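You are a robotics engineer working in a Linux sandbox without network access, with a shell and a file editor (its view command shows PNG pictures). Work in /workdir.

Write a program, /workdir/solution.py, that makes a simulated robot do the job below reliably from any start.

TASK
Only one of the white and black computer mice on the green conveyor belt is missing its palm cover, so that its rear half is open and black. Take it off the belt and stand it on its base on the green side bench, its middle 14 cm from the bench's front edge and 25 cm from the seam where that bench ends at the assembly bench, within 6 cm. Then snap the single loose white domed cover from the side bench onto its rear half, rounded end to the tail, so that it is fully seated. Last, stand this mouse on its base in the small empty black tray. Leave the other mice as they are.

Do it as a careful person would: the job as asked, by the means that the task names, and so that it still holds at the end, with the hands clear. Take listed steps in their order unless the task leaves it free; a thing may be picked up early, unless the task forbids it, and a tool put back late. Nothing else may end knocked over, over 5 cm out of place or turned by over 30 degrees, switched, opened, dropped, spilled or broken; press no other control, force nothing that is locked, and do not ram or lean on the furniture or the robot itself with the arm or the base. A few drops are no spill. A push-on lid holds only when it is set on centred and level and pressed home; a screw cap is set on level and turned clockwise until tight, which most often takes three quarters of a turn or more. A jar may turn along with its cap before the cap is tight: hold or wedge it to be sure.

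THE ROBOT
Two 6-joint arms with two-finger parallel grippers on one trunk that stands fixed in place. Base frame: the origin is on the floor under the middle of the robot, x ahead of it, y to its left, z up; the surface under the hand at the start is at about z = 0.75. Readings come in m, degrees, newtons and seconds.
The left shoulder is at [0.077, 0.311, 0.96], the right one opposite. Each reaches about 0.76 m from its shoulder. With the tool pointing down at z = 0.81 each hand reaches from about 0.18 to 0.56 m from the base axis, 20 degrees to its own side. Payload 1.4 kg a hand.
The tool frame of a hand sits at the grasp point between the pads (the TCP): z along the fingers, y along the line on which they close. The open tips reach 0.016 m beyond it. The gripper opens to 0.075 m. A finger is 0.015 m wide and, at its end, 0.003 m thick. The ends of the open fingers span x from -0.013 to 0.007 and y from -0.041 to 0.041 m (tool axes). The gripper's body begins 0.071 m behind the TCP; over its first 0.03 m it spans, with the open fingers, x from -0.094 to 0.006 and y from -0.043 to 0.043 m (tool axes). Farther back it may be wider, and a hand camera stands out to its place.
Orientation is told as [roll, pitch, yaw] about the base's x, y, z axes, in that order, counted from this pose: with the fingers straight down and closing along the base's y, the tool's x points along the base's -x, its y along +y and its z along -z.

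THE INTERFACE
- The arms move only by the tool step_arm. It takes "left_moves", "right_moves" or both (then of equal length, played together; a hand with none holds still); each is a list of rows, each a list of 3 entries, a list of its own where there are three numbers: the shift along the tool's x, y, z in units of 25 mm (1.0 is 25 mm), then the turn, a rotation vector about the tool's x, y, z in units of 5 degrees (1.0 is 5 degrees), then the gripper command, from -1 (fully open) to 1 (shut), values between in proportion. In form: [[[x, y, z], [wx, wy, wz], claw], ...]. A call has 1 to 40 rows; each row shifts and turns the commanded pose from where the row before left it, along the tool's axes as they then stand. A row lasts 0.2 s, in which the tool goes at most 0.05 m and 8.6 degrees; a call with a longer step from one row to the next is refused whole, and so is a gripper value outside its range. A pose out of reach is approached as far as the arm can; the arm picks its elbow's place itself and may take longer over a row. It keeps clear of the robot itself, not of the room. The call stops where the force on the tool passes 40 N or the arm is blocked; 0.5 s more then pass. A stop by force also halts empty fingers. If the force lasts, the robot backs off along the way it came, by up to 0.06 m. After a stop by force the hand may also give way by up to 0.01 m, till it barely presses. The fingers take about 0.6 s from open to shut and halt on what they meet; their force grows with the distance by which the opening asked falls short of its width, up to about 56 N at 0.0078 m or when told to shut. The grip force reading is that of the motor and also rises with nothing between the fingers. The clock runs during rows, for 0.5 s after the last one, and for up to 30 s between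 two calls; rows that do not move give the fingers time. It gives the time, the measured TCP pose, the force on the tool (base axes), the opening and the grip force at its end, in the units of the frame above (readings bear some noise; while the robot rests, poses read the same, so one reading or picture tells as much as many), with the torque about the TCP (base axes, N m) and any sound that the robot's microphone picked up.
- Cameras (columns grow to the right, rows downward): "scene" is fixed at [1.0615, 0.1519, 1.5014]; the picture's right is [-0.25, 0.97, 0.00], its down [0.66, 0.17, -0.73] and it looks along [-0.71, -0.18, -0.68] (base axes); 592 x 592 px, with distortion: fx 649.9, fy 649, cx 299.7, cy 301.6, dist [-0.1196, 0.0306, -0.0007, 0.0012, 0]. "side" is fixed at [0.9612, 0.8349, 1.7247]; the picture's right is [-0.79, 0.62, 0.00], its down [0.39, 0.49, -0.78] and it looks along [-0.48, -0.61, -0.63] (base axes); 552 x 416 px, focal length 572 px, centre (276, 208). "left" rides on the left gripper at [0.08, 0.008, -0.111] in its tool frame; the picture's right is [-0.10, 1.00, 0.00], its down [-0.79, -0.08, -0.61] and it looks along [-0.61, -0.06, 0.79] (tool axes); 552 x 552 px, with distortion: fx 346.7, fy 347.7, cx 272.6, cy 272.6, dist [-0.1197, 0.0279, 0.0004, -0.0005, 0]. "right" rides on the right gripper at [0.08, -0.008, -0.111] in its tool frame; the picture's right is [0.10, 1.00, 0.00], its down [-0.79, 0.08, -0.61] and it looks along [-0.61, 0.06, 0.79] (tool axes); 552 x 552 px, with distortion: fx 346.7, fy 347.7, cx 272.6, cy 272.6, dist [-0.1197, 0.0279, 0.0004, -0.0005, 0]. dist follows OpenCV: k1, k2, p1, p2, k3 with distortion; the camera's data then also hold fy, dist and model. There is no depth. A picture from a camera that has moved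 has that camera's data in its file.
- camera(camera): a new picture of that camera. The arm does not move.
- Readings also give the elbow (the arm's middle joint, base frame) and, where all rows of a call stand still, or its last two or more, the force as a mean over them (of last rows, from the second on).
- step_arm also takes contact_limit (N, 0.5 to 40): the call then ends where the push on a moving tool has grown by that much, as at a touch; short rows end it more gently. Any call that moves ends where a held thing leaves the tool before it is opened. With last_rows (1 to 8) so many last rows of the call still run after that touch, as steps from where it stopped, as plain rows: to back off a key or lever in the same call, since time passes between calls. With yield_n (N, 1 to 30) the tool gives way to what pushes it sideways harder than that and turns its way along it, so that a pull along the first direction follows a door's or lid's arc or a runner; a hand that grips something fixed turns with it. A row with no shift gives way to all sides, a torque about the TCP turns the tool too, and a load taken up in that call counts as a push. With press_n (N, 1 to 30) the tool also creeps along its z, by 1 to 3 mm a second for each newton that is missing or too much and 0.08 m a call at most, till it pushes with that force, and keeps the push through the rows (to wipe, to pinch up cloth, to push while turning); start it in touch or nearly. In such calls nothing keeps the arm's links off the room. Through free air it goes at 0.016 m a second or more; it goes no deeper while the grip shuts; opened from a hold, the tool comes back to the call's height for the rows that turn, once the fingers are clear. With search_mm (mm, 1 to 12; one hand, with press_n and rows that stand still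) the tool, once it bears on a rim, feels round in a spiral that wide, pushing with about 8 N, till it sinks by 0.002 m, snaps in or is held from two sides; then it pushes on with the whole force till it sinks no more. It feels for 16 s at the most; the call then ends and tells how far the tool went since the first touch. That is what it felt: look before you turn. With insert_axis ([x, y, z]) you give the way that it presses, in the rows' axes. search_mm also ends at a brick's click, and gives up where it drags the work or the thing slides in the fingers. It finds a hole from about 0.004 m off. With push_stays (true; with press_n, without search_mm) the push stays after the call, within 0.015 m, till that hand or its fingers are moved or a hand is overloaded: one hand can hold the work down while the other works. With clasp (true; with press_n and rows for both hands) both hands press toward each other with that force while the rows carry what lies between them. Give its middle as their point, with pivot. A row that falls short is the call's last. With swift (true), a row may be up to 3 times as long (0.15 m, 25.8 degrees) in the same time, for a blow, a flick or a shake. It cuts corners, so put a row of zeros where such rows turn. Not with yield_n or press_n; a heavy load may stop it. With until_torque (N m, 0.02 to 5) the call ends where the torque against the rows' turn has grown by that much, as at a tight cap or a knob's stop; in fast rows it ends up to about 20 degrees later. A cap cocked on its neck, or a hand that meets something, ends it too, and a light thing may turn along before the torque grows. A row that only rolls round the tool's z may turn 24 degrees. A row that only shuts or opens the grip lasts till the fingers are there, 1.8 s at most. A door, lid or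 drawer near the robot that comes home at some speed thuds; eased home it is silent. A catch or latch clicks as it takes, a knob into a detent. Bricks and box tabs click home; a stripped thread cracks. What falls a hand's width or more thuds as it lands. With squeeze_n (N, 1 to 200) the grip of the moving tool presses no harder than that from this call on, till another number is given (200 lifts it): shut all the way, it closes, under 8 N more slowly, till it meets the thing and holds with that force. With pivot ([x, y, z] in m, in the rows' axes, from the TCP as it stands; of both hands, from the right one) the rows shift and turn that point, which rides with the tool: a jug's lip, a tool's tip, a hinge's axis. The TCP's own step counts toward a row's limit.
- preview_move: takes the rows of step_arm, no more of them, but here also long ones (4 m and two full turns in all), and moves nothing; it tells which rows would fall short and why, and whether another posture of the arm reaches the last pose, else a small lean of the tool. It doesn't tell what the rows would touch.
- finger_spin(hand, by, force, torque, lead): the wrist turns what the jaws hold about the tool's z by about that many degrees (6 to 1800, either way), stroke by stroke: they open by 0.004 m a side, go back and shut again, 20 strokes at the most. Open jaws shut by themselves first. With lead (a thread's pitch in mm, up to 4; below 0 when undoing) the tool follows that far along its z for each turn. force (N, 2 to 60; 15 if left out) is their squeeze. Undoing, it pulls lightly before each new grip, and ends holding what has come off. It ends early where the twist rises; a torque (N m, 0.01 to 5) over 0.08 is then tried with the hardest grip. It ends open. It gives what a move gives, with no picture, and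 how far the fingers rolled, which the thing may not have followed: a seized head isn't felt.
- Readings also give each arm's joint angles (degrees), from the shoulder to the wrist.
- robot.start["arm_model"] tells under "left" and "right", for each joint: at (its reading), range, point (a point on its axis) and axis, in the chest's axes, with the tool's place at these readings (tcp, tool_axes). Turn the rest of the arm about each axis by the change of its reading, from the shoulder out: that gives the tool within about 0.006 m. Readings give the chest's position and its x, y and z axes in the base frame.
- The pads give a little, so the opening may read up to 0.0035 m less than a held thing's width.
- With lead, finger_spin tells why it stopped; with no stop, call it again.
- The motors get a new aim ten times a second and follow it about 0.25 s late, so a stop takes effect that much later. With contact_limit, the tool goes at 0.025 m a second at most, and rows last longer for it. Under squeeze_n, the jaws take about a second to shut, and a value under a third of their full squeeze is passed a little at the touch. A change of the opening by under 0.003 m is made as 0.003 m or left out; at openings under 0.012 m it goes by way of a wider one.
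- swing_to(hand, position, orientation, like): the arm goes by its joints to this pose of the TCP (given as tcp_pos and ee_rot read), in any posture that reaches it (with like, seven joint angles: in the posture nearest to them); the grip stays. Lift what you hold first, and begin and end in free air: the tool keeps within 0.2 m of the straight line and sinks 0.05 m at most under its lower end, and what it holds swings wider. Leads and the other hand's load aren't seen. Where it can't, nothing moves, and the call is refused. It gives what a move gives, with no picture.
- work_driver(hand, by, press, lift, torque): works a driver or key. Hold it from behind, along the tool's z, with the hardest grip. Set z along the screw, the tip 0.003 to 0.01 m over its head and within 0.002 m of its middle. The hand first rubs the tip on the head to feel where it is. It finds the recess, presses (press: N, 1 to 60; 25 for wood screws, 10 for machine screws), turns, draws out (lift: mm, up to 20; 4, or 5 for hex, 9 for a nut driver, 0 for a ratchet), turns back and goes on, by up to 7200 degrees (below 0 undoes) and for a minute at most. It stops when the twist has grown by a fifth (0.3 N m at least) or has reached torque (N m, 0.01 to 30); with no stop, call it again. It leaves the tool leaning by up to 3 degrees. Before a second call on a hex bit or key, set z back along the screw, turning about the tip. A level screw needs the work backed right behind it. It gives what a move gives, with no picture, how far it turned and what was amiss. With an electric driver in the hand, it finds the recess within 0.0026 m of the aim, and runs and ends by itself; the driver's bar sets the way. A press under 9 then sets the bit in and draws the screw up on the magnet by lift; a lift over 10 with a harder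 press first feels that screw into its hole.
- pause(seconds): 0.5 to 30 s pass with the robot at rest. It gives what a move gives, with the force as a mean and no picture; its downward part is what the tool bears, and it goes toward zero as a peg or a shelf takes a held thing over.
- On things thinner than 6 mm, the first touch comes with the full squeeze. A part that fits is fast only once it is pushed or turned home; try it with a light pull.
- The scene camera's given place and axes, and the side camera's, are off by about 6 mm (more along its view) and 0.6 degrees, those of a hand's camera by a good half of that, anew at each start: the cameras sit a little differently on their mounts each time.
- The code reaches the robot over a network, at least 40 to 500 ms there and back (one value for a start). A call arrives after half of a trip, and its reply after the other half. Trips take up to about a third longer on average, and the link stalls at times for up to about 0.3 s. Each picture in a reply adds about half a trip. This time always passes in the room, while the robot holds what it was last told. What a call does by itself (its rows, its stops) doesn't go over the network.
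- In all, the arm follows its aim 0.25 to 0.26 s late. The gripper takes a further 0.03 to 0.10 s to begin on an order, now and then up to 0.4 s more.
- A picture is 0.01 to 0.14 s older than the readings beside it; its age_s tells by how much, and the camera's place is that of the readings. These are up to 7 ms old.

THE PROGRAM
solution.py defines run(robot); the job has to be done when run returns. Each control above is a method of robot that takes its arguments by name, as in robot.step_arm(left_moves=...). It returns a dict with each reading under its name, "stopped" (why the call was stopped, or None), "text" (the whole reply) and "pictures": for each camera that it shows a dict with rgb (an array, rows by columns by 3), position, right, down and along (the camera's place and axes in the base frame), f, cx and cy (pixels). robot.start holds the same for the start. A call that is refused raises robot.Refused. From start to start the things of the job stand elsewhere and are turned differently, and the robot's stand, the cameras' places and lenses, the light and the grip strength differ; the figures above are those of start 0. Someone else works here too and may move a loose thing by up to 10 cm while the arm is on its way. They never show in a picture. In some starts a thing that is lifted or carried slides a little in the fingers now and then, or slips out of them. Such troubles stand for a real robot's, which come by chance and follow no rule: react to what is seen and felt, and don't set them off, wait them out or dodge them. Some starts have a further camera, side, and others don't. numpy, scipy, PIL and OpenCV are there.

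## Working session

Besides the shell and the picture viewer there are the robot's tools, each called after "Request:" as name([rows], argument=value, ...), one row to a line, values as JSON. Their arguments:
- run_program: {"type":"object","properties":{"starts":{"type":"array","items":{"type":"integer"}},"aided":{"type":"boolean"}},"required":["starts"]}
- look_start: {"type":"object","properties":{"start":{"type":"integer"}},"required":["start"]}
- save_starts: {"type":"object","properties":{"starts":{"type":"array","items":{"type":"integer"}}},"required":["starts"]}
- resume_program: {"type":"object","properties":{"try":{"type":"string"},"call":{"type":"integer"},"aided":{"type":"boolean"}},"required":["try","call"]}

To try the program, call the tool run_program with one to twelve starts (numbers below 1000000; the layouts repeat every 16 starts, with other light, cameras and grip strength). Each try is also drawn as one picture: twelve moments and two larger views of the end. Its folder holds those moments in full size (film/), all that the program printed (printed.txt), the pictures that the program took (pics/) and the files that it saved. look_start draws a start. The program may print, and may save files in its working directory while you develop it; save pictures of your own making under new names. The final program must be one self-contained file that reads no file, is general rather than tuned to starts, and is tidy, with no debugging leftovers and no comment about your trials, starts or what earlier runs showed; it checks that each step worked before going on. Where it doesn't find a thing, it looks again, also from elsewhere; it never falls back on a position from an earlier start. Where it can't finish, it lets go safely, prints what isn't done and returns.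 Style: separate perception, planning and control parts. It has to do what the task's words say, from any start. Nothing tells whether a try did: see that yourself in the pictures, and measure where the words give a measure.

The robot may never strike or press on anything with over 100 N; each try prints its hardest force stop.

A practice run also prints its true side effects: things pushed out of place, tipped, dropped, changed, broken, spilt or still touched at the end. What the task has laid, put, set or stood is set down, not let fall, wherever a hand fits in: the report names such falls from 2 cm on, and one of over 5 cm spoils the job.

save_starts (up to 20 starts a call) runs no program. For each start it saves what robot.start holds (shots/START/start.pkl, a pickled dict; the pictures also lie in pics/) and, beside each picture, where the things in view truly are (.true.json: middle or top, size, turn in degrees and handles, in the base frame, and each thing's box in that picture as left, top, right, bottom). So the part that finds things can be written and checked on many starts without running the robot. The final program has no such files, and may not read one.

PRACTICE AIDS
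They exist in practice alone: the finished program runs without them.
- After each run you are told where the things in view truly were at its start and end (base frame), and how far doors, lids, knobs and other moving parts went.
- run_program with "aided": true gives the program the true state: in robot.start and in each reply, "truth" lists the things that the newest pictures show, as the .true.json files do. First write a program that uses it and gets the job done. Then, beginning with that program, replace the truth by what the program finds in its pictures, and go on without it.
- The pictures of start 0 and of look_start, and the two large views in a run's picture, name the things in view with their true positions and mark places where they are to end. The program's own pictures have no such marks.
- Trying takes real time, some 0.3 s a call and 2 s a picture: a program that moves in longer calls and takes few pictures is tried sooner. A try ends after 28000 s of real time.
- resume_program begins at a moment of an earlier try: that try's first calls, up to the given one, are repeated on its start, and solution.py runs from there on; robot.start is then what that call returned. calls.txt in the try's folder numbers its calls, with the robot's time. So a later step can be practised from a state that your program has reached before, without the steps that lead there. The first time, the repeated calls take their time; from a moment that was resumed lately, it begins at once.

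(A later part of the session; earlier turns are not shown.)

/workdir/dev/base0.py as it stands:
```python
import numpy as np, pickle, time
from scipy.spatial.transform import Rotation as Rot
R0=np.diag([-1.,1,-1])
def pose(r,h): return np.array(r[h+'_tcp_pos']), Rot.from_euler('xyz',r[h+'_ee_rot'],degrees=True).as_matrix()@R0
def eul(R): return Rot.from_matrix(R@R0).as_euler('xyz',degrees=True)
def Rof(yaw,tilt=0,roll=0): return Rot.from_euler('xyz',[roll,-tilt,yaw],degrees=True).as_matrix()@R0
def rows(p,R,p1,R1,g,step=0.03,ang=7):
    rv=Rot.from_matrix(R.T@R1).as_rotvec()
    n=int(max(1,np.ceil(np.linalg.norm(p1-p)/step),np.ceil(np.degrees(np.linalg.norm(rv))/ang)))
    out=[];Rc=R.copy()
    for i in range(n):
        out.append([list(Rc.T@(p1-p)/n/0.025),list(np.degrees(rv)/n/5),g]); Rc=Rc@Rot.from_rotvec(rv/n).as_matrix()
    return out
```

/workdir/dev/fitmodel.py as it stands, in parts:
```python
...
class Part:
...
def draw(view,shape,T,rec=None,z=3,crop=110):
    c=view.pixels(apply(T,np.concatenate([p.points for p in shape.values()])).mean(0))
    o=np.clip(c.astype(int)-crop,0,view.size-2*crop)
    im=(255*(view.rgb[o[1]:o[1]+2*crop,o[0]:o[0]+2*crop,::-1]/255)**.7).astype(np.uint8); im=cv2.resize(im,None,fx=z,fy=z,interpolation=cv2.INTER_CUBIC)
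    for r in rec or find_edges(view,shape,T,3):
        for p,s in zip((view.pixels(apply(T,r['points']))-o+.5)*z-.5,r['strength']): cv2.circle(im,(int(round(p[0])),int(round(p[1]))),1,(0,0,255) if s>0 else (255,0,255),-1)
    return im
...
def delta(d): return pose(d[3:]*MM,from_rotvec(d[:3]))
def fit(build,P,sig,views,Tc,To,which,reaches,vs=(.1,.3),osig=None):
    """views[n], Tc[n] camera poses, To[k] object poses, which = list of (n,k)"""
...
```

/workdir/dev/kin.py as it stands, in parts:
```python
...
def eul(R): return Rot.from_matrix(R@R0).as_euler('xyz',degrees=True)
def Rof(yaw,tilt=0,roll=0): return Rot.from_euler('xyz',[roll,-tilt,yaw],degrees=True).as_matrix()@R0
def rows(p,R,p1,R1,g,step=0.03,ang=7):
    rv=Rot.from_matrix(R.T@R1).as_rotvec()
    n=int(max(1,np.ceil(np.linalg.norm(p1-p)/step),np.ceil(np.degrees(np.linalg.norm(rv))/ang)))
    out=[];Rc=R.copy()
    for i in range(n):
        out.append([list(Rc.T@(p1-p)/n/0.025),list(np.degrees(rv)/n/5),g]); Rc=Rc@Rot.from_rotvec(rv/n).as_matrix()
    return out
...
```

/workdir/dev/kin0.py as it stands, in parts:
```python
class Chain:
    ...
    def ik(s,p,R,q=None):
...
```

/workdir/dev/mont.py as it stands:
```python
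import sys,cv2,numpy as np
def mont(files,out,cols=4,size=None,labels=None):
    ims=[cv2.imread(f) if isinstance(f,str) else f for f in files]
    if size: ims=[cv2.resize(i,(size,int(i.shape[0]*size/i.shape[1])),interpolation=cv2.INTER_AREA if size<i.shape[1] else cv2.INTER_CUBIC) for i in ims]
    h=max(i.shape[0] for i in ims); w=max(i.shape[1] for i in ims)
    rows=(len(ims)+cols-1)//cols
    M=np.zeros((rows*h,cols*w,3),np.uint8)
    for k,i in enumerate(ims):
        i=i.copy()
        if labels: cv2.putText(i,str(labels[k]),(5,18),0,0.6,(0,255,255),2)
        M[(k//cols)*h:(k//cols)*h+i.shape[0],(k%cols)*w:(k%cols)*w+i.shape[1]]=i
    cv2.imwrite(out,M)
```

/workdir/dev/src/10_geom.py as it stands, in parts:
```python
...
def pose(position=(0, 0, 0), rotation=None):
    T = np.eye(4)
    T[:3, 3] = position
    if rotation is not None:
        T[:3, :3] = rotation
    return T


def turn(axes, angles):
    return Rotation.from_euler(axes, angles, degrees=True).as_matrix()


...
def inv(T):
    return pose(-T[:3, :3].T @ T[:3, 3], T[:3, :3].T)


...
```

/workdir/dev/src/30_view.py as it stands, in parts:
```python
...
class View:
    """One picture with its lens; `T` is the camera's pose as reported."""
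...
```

View /workdir/dev/m1.png

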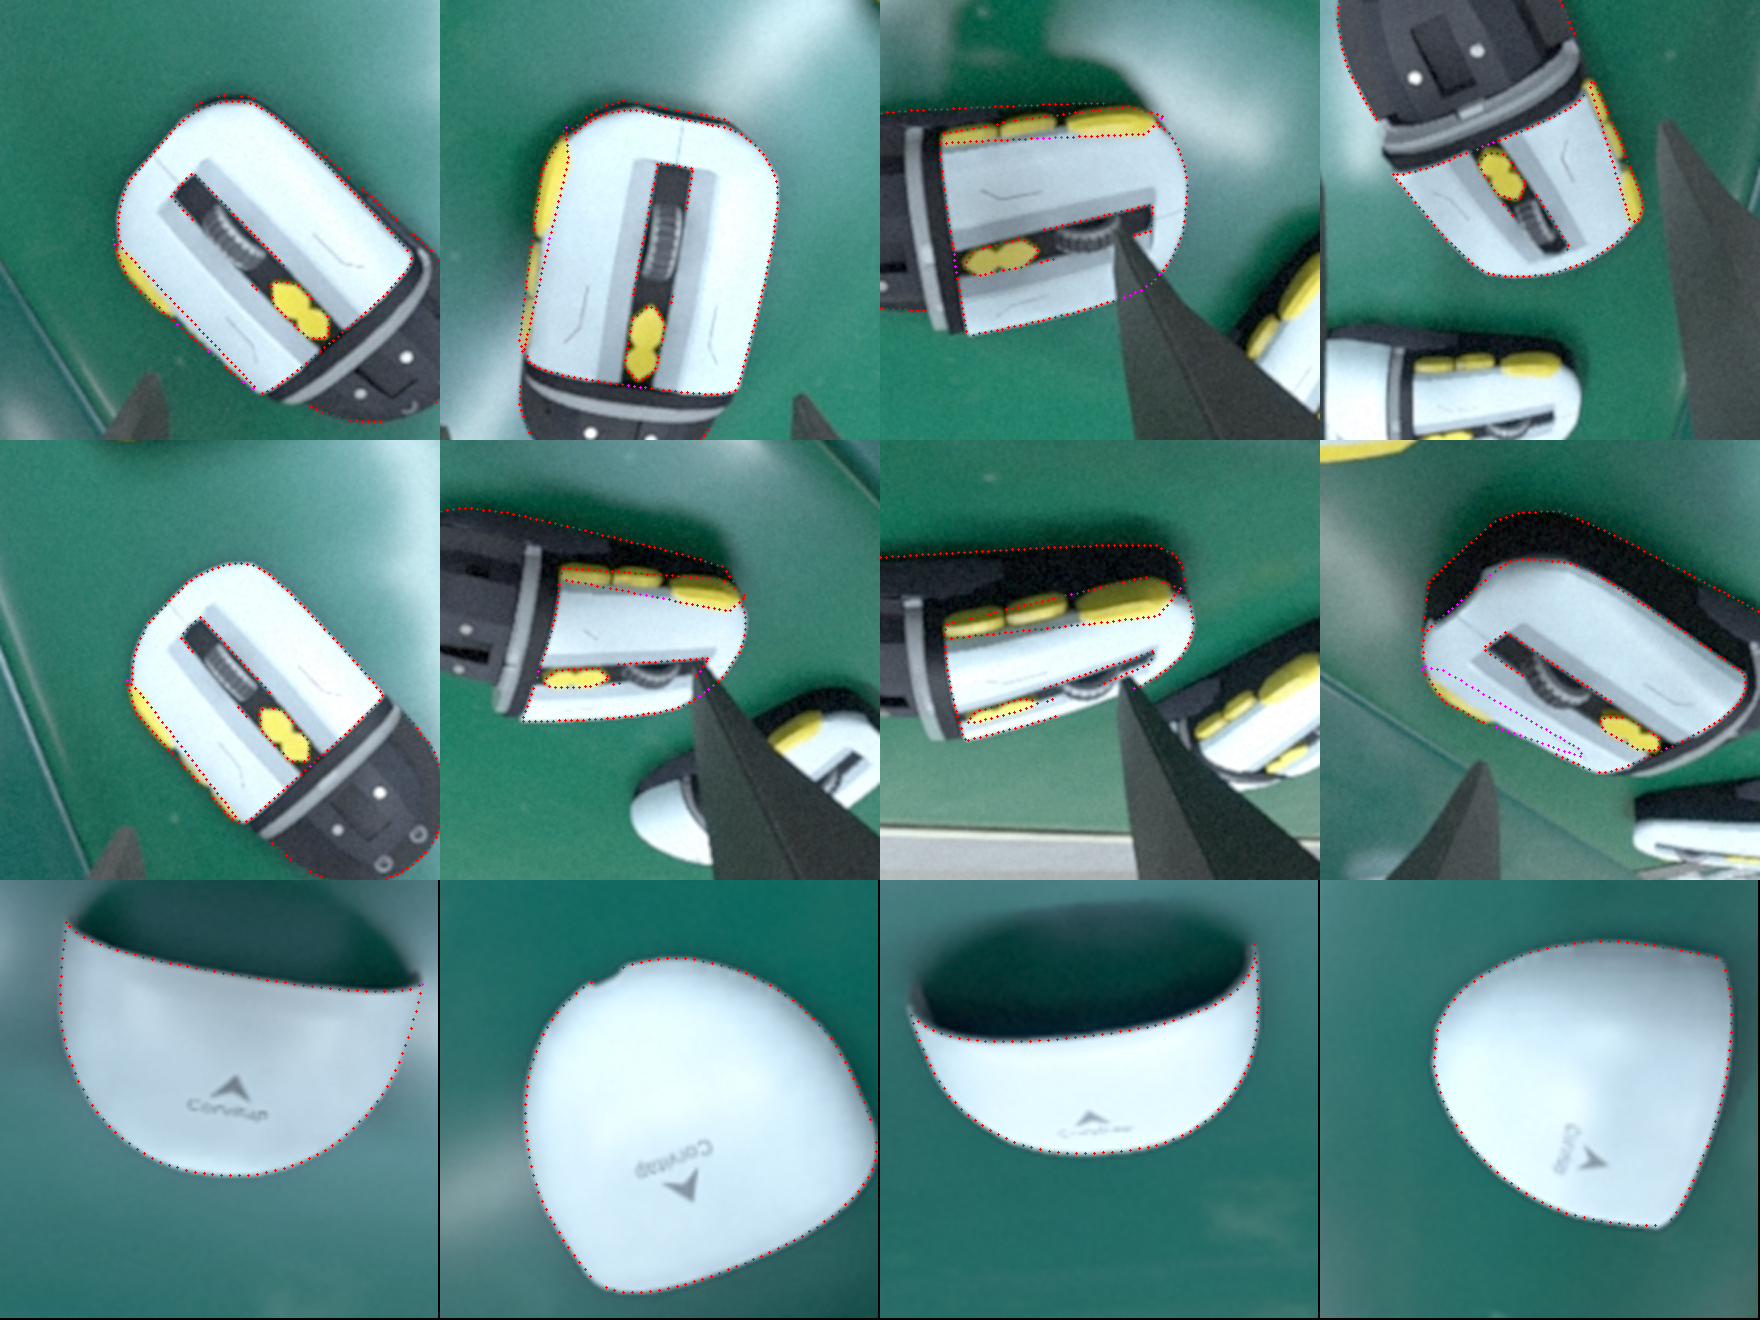

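```bash
cd /workdir/dev; export OMP_NUM_THREADS=1 OPENBLAS_NUM_THREADS=1; cat > t.py <<'E'
from kin import *
L=pickle.load(open('../runs/003_start1/log.pkl','rb'));S=L[0];L=L[1:]
np.set_printoptions(precision=2,suppress=True,linewidth=200)
prev=None
for n,r in enumerate(L):
    h=r['hand'];C=Chain(S,h);q=np.radians(np.array(r[h+'_joint angles'])[C.keep])
    qc=C.ik(np.array(r['cmd'][0]),r['cmd'][1],q)
    if prev is not None and qc is not None and n%3==0: print(n,np.degrees(qc-q),np.round(np.degrees(q-prev)).astype(int),r[h+'_wrist_force'])
    prev=q
E
python3 t.py
cat base0.py kin0.py > ../solution.py; cat >> ../solution.py <<'E'
def run(robot):
    S=robot.start; log=[S]
    def shot(h,tag):
        r=robot.pause(seconds=0.5); c=robot.camera(camera=h)['pictures'][h]
        r['hand']=h; r['cam']=c; r['tag']=tag; log.append(r)
    def grip(h,g): return robot.step_arm(**{h+'_moves':[[[0,0,0],[0,0,0],g]]*3})
    robot.swing_to(hand='left',position=[0.38,0.12,0.86],orientation=[0,0,0])
    for g in [-1,-.75,-.5,0,1,-1]:
        grip('left',g); shot('left','own')
    robot.swing_to(hand='left',position=[0.38,0.12,0.80],orientation=[0,0,0])
    robot.swing_to(hand='right',position=[0.39,-0.06,0.86],orientation=list(eul(Rof(90,42))))
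    for y in [0,-45,-90,60]:
        robot.swing_to(hand='left',position=[0.38,0.12,0.80],orientation=[0,0,y]); shot('right','other')
    robot.swing_to(hand='right',position=[0.3,-0.2,0.9],orientation=[0,0,0])
    r=robot.swing_to(hand='left',position=[0.35,0.1,0.83],orientation=[0,0,0])
    p,R=np.array([0.35,0.1,0.83]),Rof(0); steps=[]
    for ax in range(3):
        for s in [1]*7+[-1]*12+[1]*5:
            d=np.zeros(3);d[ax]=s*0.0015
            r=robot.step_arm(left_moves=rows(p,R,p+d,R,-1)); p=p+d; r['cmd']=(p,R); steps.append(r)
    pickle.dump(log,open('log.pkl','wb')); pickle.dump(steps,open('steps.pkl','wb'))
E
```

```text
3 [-0.13  0.72 -0.46  0.04 -0.1   0.18] [ 0  2 -4  2  0 17] [-5.3, 0.9, -0.8]
6 [-0.13  0.19  0.5  -0.4  -0.    0.17] [-1  1 -1  1  0 17] [-7.0, 0.9, -0.2]
9 [-0.1  -0.8   0.06  0.04  0.1   0.3 ] [-1 -2  4 -2  0 17] [4.8, -0.9, -0.8]
12 [-0.11 -0.66 -0.12  0.08  0.1   0.09] [ 0 -2  4 -2  0 18] [4.3, -0.5, -1.3]
15 [ 0.04  0.44  0.06 -0.05  0.39 -0.36] [  22    2   -3    2   35 -157] [-1.8, 1.5, -0.6]
18 [-0.07 -1.13 -0.64  0.   -0.4   0.03] [  0  -7  18 -13  -1  18] [-1.7, 0.3, -2.4]
21 [ 0.22 -0.84  0.23 -0.17  0.36  0.12] [ 2 -4  8 -8  4 19] [5.6, -0.8, -1.1]
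24 [ 0.24  0.02 -0.59  0.14  0.58  0.48] [ 2  0 -1  1  6 19] [-1.3, 1.0, -1.2]
27 [ 0.13  0.67 -0.33  0.14  0.3   0.02] [  1   6 -11  11   2  20] [-2.4, 0.5, -0.7]
30 [ 0.12 -0.76  0.07  0.01  0.2  -0.25] [  0 -12  25 -23   1 -21] [4.0, -2.1, -0.9]
33 [-0.12 -0.76  0.46 -0.36 -0.36 -0.32] [ -4  -4   8 -11 -11 -20] [2.5, -2.3, -1.2]
36 [-0.11  0.63 -0.66  0.48 -0.28 -0.34] [ -4   4  -7  10 -12 -20] [-4.7, -1.0, 0.4]
39 [ 0.06  0.64  0.08 -0.28  0.36 -0.37] [  0  13 -25  24   0 -21] [-3.5, -0.2, 0.5]
42 [ 0.07  0.56 -0.59  0.42 -0.   -0.34] [  0   2  -3   1   0 -18] [-1.9, -2.8, 0.4]
45 [ 0.15  0.73 -0.53  0.2  -0.1  -0.26] [  1   1  -2   1   0 -17] [-2.1, -2.9, 0.1]
48 [ 0.25 -0.17 -0.15  0.11 -0.1  -0.25] [  1   0   1   0   0 -17] [0.2, -0.1, -1.0]
51 [ 0.09 -0.88  0.33 -0.25 -0.2  -0.42] [  1  -1   2  -1   0 -18] [2.9, 3.3, -0.1]
54 [-0.3   0.49 -0.4   0.08 -0.33  0.24] [ -1   6 -11  10  -1  18] [-2.0, -3.2, 0.3]
57 [-0.13  0.44 -0.01 -0.12 -0.34  0.41] [-3  5 -8  6 -4 14] [-3.2, -4.7, 0.0]
60 [-0.09 -1.05  0.12 -0.17 -0.29  0.25] [-4  0  3 -2 -4 14] [1.5, 1.3, -1.6]
63 [-0.21 -0.85  0.51 -0.3  -0.59  0.22] [-2 -6 11 -8 -3 16] [3.6, 2.2, -1.8]
66 [ 0.05  0.57 -0.52  0.43  0.3   0.2 ] [ 23   6 -12  12  35   5] [-2.2, -3.8, -0.1]
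69 [-0.14 -0.69  0.35 -0.15 -0.14 -0.28] [ -1  -4   5  -7  -3 -20] [1.2, 4.0, 0.2]
72 [-0.05 -0.4  -0.06  0.08 -0.19 -0.29] [ -3   0   0   0  -6 -20] [-0.2, 1.8, -1.0]
75 [-0.13  0.4  -0.43  0.12 -0.18 -0.06] [ -1   4  -6   8  -3 -20] [-3.6, -2.9, 0.0]
78 [-0.09  0.5   0.14 -0.07 -0.51 -0.13] [ -9   1   3  -3 -17   7] [-0.2, 0.1, 1.4]
81 [ 0.33 -0.64  0.44 -0.14  0.49  0.5 ] [  4  -6  10 -14   8  23] [3.6, 1.9, 0.2]
```

Request:
run_program(starts=[0])

```text
start 0: the program ran to its end; ended at 92 s after 107 calls; force stops 0; side effects: none; picture: runs/004_start0/film.png
truly, at the start (base frame, m): loose-covered mouse middle [0.583, 0.174, 0.772], turned 64.0 degrees; side bench top [0.34, 0.08, 0.75], turned -90.0 degrees; black tray top [0.318, -0.278, 0.754], turned 28.0 degrees; bag of light guides middle [0.355, 0.5, 0.798], turned -90.0 degrees; white palm cover middle [0.34, -0.07, 0.762], turned -90.0 degrees; black parts tray middle [0.318, -0.278, 0.76], turned 28.0 degrees; frosted light guide middle [0.515, -0.215, 0.757], turned -81.0 degrees; left mouse button middle [0.554, 0.639, 0.78], turned to -0.0 degrees (shut 0.0, open 1.0); frosted light guide middle [0.53, -0.238, 0.759], turned 0.0 degrees; left mouse button middle [0.558, -0.024, 0.78], turned to -0.0 degrees (shut 0.0, open 1.0); frosted light guide middle [0.543, -0.225, 0.752], turned -157.0 degrees; frosted light guide middle [0.545, -0.239, 0.758], turned -134.0 degrees; yellow thumb button middle [0.568, -0.04, 0.775], slid to -0.0 (shut 0.0, open 0.001); scroll wheel middle [0.555, -0.004, 0.777], turned to -0.0 degrees (shut 0.0, open 360.0); right mouse button middle [0.562, 0.674, 0.78], turned to -0.0 degrees (shut 0.0, open 1.0); frosted light guide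 middle [0.548, -0.251, 0.76], turned -110.0 degrees
truly, at the end (base frame, m): loose-covered mouse middle [0.583, 0.174, 0.772], turned 64.0 degrees; side bench top [0.34, 0.08, 0.75], turned -90.0 degrees; black tray top [0.318, -0.278, 0.754], turned 28.0 degrees; black parts tray middle [0.318, -0.278, 0.76], turned 28.0 degrees; white palm cover middle [0.34, -0.07, 0.762], turned -90.0 degrees; scroll wheel middle [0.555, -0.004, 0.777], turned to -0.0 degrees (shut 0.0, open 360.0); frosted light guide middle [0.573, 0.179, 0.781], turned 64.0 degrees; right mouse button middle [0.568, 0.011, 0.78], turned to -0.0 degrees (shut 0.0, open 1.0); left mouse button middle [0.558, -0.024, 0.78], turned to -0.0 degrees (shut 0.0, open 1.0); yellow speed button middle [0.591, 0.17, 0.787], slid to -0.0 (shut 0.0, open 0.001); right mouse button middle [0.598, 0.146, 0.78], turned to -0.0 degrees (shut 0.0, open 1.0); frosted light guide middle [0.515, -0.215, 0.757], turned -81.0 degrees; yellow speed button middle [0.579, -0.011, 0.787], slid to -0.0 (shut 0.0, open 0.001); finished mouse middle [0.588, -0.013, 0.772], turned -105.0 degrees; frosted light guide middle [0.53, -0.238, 0.759], turned 0.0 degrees; scroll wheel middle [0.614, 0.159, 0.777], turned to -0.0 degrees (shut 0.0, open 360.0)
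truly, parts that move: left mouse button turns from 0 (shut) to 1 (open) degrees: -0 at the start, -0 to -0 on the way, -0 at the end; left mouse button turns from 0 (shut) to 1 (open) degrees: -0 at the start, -0 to -0 on the way, -0 at the end; yellow thumb button slides from 0 (shut) to 1 (open) mm: -0 at the start, -0 to -0 on the way, -0 at the end; scroll wheel turns from 0 (shut) to 360 (open) degrees: -0 at the start, -0 to -0 on the way, -0 at the end; right mouse button turns from 0 (shut) to 1 (open) degrees: -0 at the start, -0 to -0 on the way, -0 at the end; yellow speed button slides from 0 (shut) to 1 (open) mm: -0 at the start, -0 to -0 on the way, -0 at the end; scroll wheel turns from 0 (shut) to 360 (open) degrees: -0 at the start, -0 to -0 on the way, -0 at the end; right mouse button turns from 0 (shut) to 1 (open) degrees: -0 at the start, -0 to -0 on the way, -0 at the end
```

```bash
cd /workdir/dev; export OMP_NUM_THREADS=1 OPENBLAS_NUM_THREADS=1; cat > t.py <<'E'
from kin import *
from mont import *
L=pickle.load(open('../runs/004_start0/log.pkl','rb'));S=L[0];L=L[1:]
np.set_printoptions(precision=2,suppress=True,linewidth=200)
print([r['left_finger_gap'] for r in L])
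mont([(255*(L[i]['cam']['rgb'][::-1,::-1,::-1]/255)**.7).astype(np.uint8) for i in [0,3,4,6,8,9]],'m1.png',3)
C=Chain(S,'left')
for n,r in enumerate(pickle.load(open('../runs/004_start0/steps.pkl','rb'))):
    h='left';q=np.radians(np.array(r[h+'_joint angles'])[C.keep]);qc=C.ik(np.array(r['cmd'][0]),r['cmd'][1],q)
    if n%2==0: print(n,(r['cmd'][0]-[.35,.1,.83])*1000,(np.array(r['left_tcp_pos'])-[.35,.1,.83])*1000,np.degrees(qc-q))
E
python3 t.py
```

```text
[0.0749, 0.0661, 0.056, 0.0381, 0.0, 0.0745, 0.0745, 0.0745, 0.0745, 0.0745]
0 [1.5 0.  0. ] [-0.8  2.  -3.7] [ 0.19 -0.1  -0.77  0.47  0.1  -0.21]
2 [4.5 0.  0. ] [ 3.2 -0.2  0.2] [-0.03  0.41 -0.6   0.29  0.1  -0.23]
4 [7.5 0.  0. ] [ 6.  -0.9  1.6] [-0.15  0.72 -0.65  0.43  0.1  -0.15]
6 [10.5  0.   0. ] [ 8.9 -0.5  1.8] [-0.17  0.94 -1.    0.66  0.1  -0.17]
8 [7.5 0.  0. ] [ 8.7 -1.5  1.8] [-0.05  0.42 -0.15  0.33  0.1   0.05]
10 [4.5 0.  0. ] [ 5.5 -0.6 -0.2] [ 0.07 -0.09  0.2   0.1   0.1   0.17]
12 [1.5 0.  0. ] [ 2.3  0.7 -2.5] [ 0.19 -0.6   0.23  0.07  0.1   0.29]
14 [-1.5  0.   0. ] [-1.4  2.1 -3.4] [ 0.22 -0.6   0.05  0.05  0.1   0.32]
16 [-4.5  0.   0. ] [-4.3  2.  -3.2] [ 0.25 -0.6   0.07  0.04  0.1   0.35]
18 [-7.5  0.   0. ] [-7.5  1.5 -3.8] [ 0.18 -0.8   0.07  0.03  0.1   0.28]
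20 [-4.5  0.   0. ] [-7.1  2.  -3.5] [ 0.05 -0.2  -0.63  0.24  0.1   0.05]
22 [-1.5  0.   0. ] [-3.   0.7 -1. ] [ 0.02  0.19 -0.64  0.35  0.1  -0.08]
24 [0.  1.5 0. ] [-0.9  0.6  0.1] [-0.08  0.3  -0.51  0.31  0.1  -0.19]
26 [0.  4.5 0. ] [0.4 2.9 0.1] [-0.17  0.1  -0.03  0.23  0.1  -0.17]
28 [0.  7.5 0. ] [-0.8  6.3 -1.3] [-0.15 -0.19  0.05  0.04  0.1  -0.15]
30 [ 0.  10.5  0. ] [-1.6  9.9 -2.6] [-0.14 -0.48  0.02 -0.03  0.1  -0.14]
32 [0.  7.5 0. ] [-2.3  8.8 -2.6] [ 0.05 -0.19 -0.45  0.14  0.1   0.15]
34 [0.  4.5 0. ] [-2.1  7.6 -2.2] [ 0.23  0.1  -0.83  0.33  0.1   0.33]
36 [0.  1.5 0. ] [-1.2  3.7 -0.5] [ 0.22  0.4  -0.71  0.32  0.1   0.31]
38 [ 0.  -1.5  0. ] [-0.5  1.   0.9] [ 0.29  0.6  -0.81  0.41  0.1   0.39]
40 [ 0.  -4.5  0. ] [ 0.6 -2.5  1.7] [ 0.27  0.71 -0.61  0.4   0.1   0.37]
42 [ 0.  -7.5  0. ] [ 1.  -5.5  1.5] [ 0.34  0.62 -0.52  0.4   0.1   0.34]
44 [ 0.  -4.5  0. ] [ 1.3 -4.8  1.4] [ 0.17  0.3  -0.11  0.2   0.1   0.07]
46 [ 0.  -1.5  0. ] [ 0.5 -3.   0.5] [-0.11 -0.    0.09  0.11  0.1  -0.21]
48 [0.  0.  1.5] [-0.7 -1.3 -0.3] [-0.19 -0.3  -0.1   0.2   0.1  -0.2 ]
50 [0.  0.  4.5] [-1.9  0.2  0.2] [-0.09 -0.58 -0.4   0.38  0.1  -0.1 ]
52 [0.  0.  7.5] [-3.2  0.8  0.9] [-0.09 -0.66 -0.6   0.46  0.1  -0.1 ]
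54 [ 0.   0.  10.5] [-3.3  1.   4.2] [-0.09 -0.63 -0.71  0.54  0.1  -0.1 ]
56 [0.  0.  7.5] [-2.8  0.7  4. ] [-0.09 -0.36 -0.4   0.06  0.1  -0.1 ]
58 [0.  0.  4.5] [-1.2  0.   3.9] [-0.09 -0.08 -0.1  -0.12  0.1  -0.1 ]
60 [0.  0.  1.5] [ 0.  -1.   2.8] [-0.09  0.2   0.1  -0.1   0.1  -0.1 ]
62 [ 0.   0.  -1.5] [ 1.3 -1.5  1.5] [-0.09  0.39  0.08 -0.08  0.1  -0.1 ]
64 [ 0.   0.  -4.5] [ 1.5 -1.9  0. ] [-0.09  0.69  0.06 -0.05  0.1  -0.1 ]
66 [ 0.   0.  -7.5] [ 1.9 -2.4 -3. ] [-0.09  0.69  0.23 -0.02  0.1  -0.1 ]
68 [ 0.   0.  -4.5] [ 0.7 -1.4 -3.3] [-0.09  0.39 -0.14  0.35  0.1  -0.1 ]
70 [ 0.   0.  -1.5] [-0.5 -0.5 -2.7] [-0.09  0.09 -0.41  0.52  0.1  -0.1 ]
```

View /workdir/dev/m1.png

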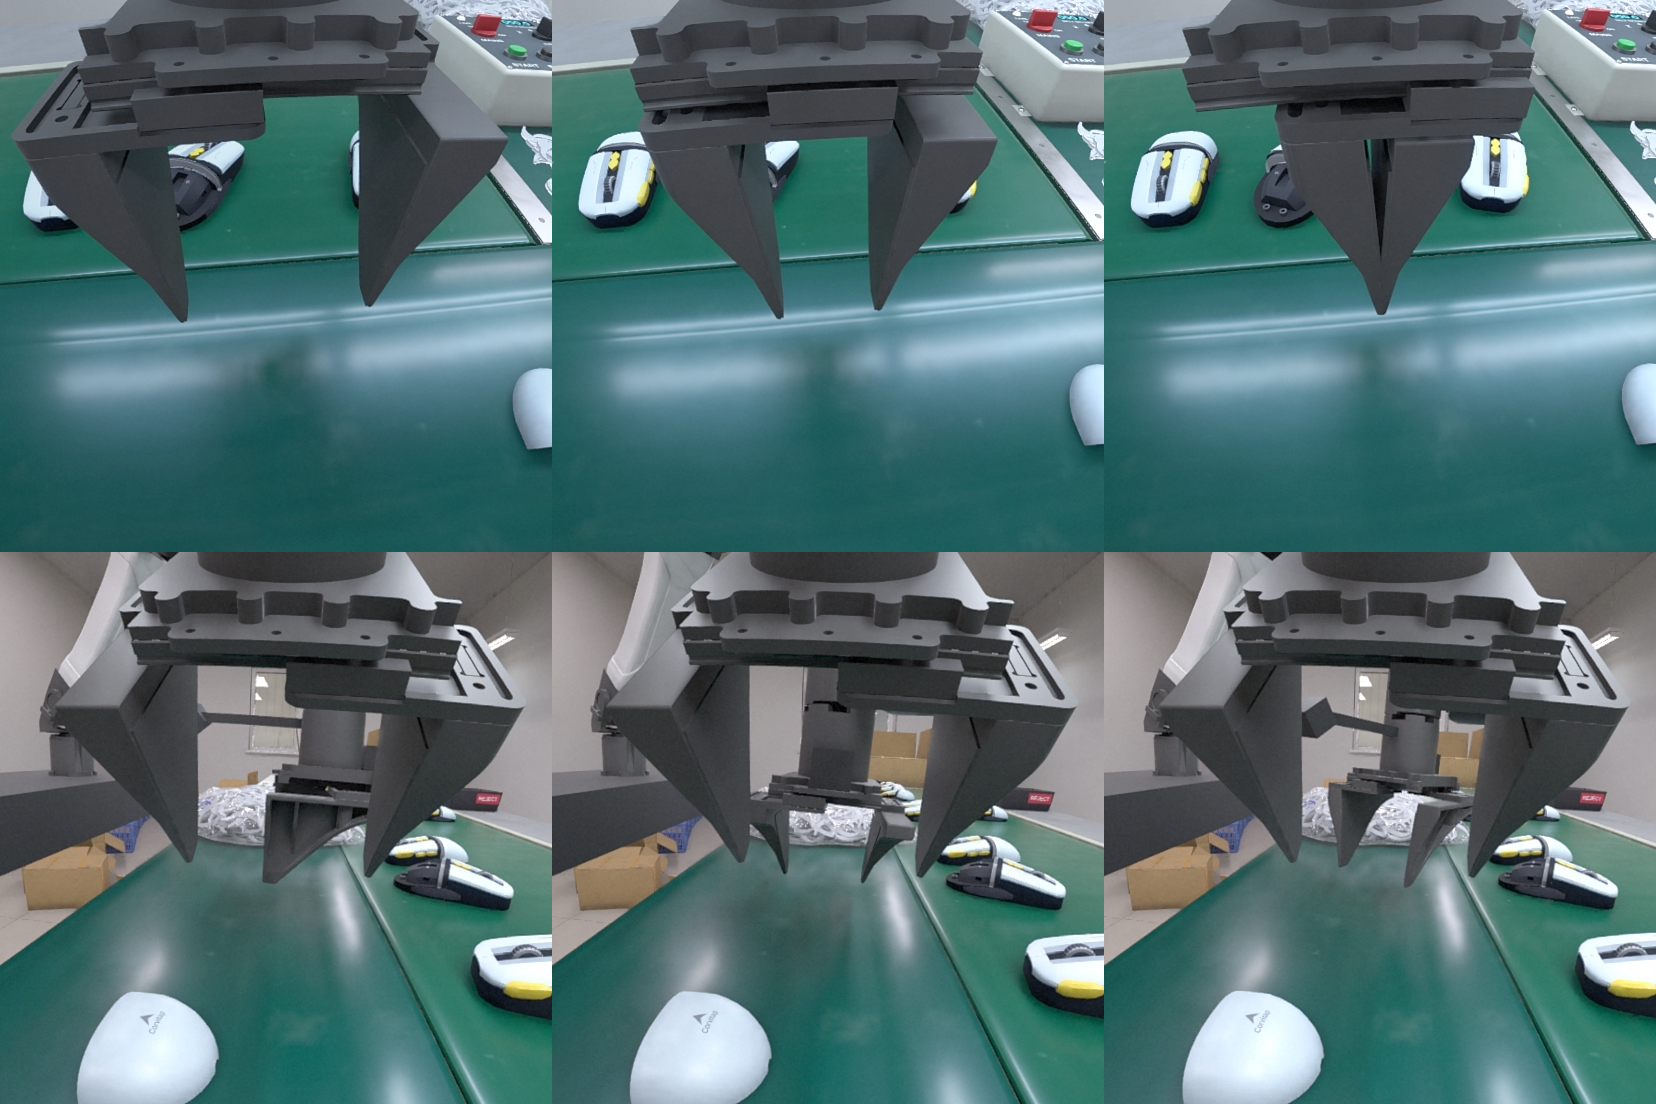

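```bash
cd /workdir/dev; export OMP_NUM_THREADS=1 OPENBLAS_NUM_THREADS=1; cat > fitfinger.py <<'E'
from fitmodel import *
from mont import mont
np.set_printoptions(precision=2,suppress=True,linewidth=200)
DOWN=np.diag([-1.,1,-1])
def tool(r,h): return pose(r[h+'_tcp_pos'],turn('xyz',r[h+'_ee_rot'])@DOWN)
V=[];Tc=[];mounts={'left':[],'right':[]}
for s in range(16):
    S=pickle.load(open(f'../shots/{s}/start.pkl','rb'))
    for h in ('left','right'):
        v=View(S['pictures'][h]); M=inv(tool(S,h))@v.T; mounts[h].append(M); V.append(v); Tc.append(M)
for h in mounts: print(h,np.mean(mounts[h],0).round(4).tolist(),np.std(mounts[h],0).max())
# z, near x, far x, thickness
F0=dict(f=[[16,6,-2,3],[0,6.3,-9,7],[-15,6.5,-15,12]],inner=[0,0,0])
def fingers(P):
    out={}
    for n,s in (('a',1),('b',-1)):
        g=[[[x,s*(37.45+y),z] for x,y in ((xn,i),(xn,t),(xf,i),(xf,3))] for (z,xn,xf,t),i in zip(P['f'],P['inner'])]
        p=Part(g,'dark'); p.open[-4:]=True; out[n]=p
    return out
sig=np.r_[np.array([[1e-3,1e-3,3,1],[1e-3,1e-3,4,3],[1e-3,1e-3,5,3]]).ravel(),1,1,1]
import fitmodel
N=len(V)
P,o,c=fit(fingers,F0,sig,V,Tc,[np.eye(4)],[(n,0) for n in range(N)],[14,12,10,8,6,5,4,3,3,2,2],vs=(.05,2),osig=[1e-3]*6)
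print(P);print(c[:,3:].mean(0),c[:,3:].std(0)); print(c[:,3:].T)
ims=[draw(V[n],fingers(P),inv(Tc[n])@delta(c[n]),z=2,crop=130)[130:390] for n in range(0,24,2)]
ims=[draw(V[n],fingers(P),inv(Tc[n])@delta(c[n]),z=2,crop=130)[130:390] for n in [0,1,2,3,5,7,10,11,24]]
mont(ims,'m1.png',3)
E
python3 fitfinger.py
```

```text
left [[-0.0978, -0.7869, -0.6092, 0.0803], [0.9952, -0.0775, -0.0598, 0.0078], [-0.0002, -0.6122, 0.7907, -0.1109], [0.0, 0.0, 0.0, 1.0]] 0.0011001290929742195
right [[0.0975, -0.7871, -0.609, 0.0802], [0.9952, 0.0772, 0.0596, -0.0078], [0.0001, -0.6119, 0.7909, -0.1113], [0.0, 0.0, 0.0, 1.0]] 0.0010580330534873286
14 {'a': (5.35, 0.1), 'b': (4.58, 0.14)}
12 {'a': (1.17, 0.41), 'b': (1.26, 0.4)}
10 {'a': (0.24, 0.92), 'b': (0.26, 0.88)}
8 {'a': (0.26, 0.76), 'b': (0.28, 0.73)}
6 {'a': (0.19, 0.97), 'b': (0.21, 0.93)}
5 {'a': (0.26, 0.76), 'b': (0.28, 0.73)}
4 {'a': (0.19, 0.97), 'b': (0.21, 0.92)}
3 {'a': (0.26, 0.76), 'b': (0.28, 0.73)}
3 {'a': (0.18, 0.97), 'b': (0.2, 0.92)}
2 {'a': (0.26, 0.76), 'b': (0.27, 0.73)}
2 {'a': (0.19, 0.96), 'b': (0.21, 0.91)}
{'f': array([[ 16.  ,   6.  ,  -4.8 ,   2.65],
       [  0.  ,   6.3 , -17.54,   5.23],
       [-15.  ,   6.5 , -30.53,   8.21]]), 'inner': array([ 0.02, -0.23,  0.61])}
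[-0.48 -0.18 -0.46] [2.98 2.19 4.24]
[[-1.87 -3.06 -4.06 -0.23 -6.61  3.11  1.03  1.62 -4.49 -2.11 -0.36  4.43  0.46 -2.68 -0.9   0.15 -4.22 -3.39 -2.88  3.39 -0.02 -7.33  2.15  1.74  2.07  2.12 -1.53  5.02  0.4   0.47 -0.11  2.32]
 [ 0.77  0.17 -2.13  1.63 -3.49 -0.27 -1.87 -1.81  0.48 -1.29 -2.28  0.05 -1.29  1.5  -0.21 -2.29  3.54 -1.88  3.07  0.97  1.5   2.45 -0.53 -2.73 -1.73 -2.94 -2.08 -0.26  1.99  5.24  3.2  -3.35]
 [-4.48  0.18 -1.2  -5.83 -0.32 -5.66 -1.4  -0.95  3.69  4.87 -1.19 -6.22  2.73  5.04  1.28  0.67  2.69  5.94  7.46 -7.32 -1.19  8.99 -3.21 -9.35  0.7  -3.13  0.83 -1.01  1.47 -2.64 -1.39 -4.86]]
```

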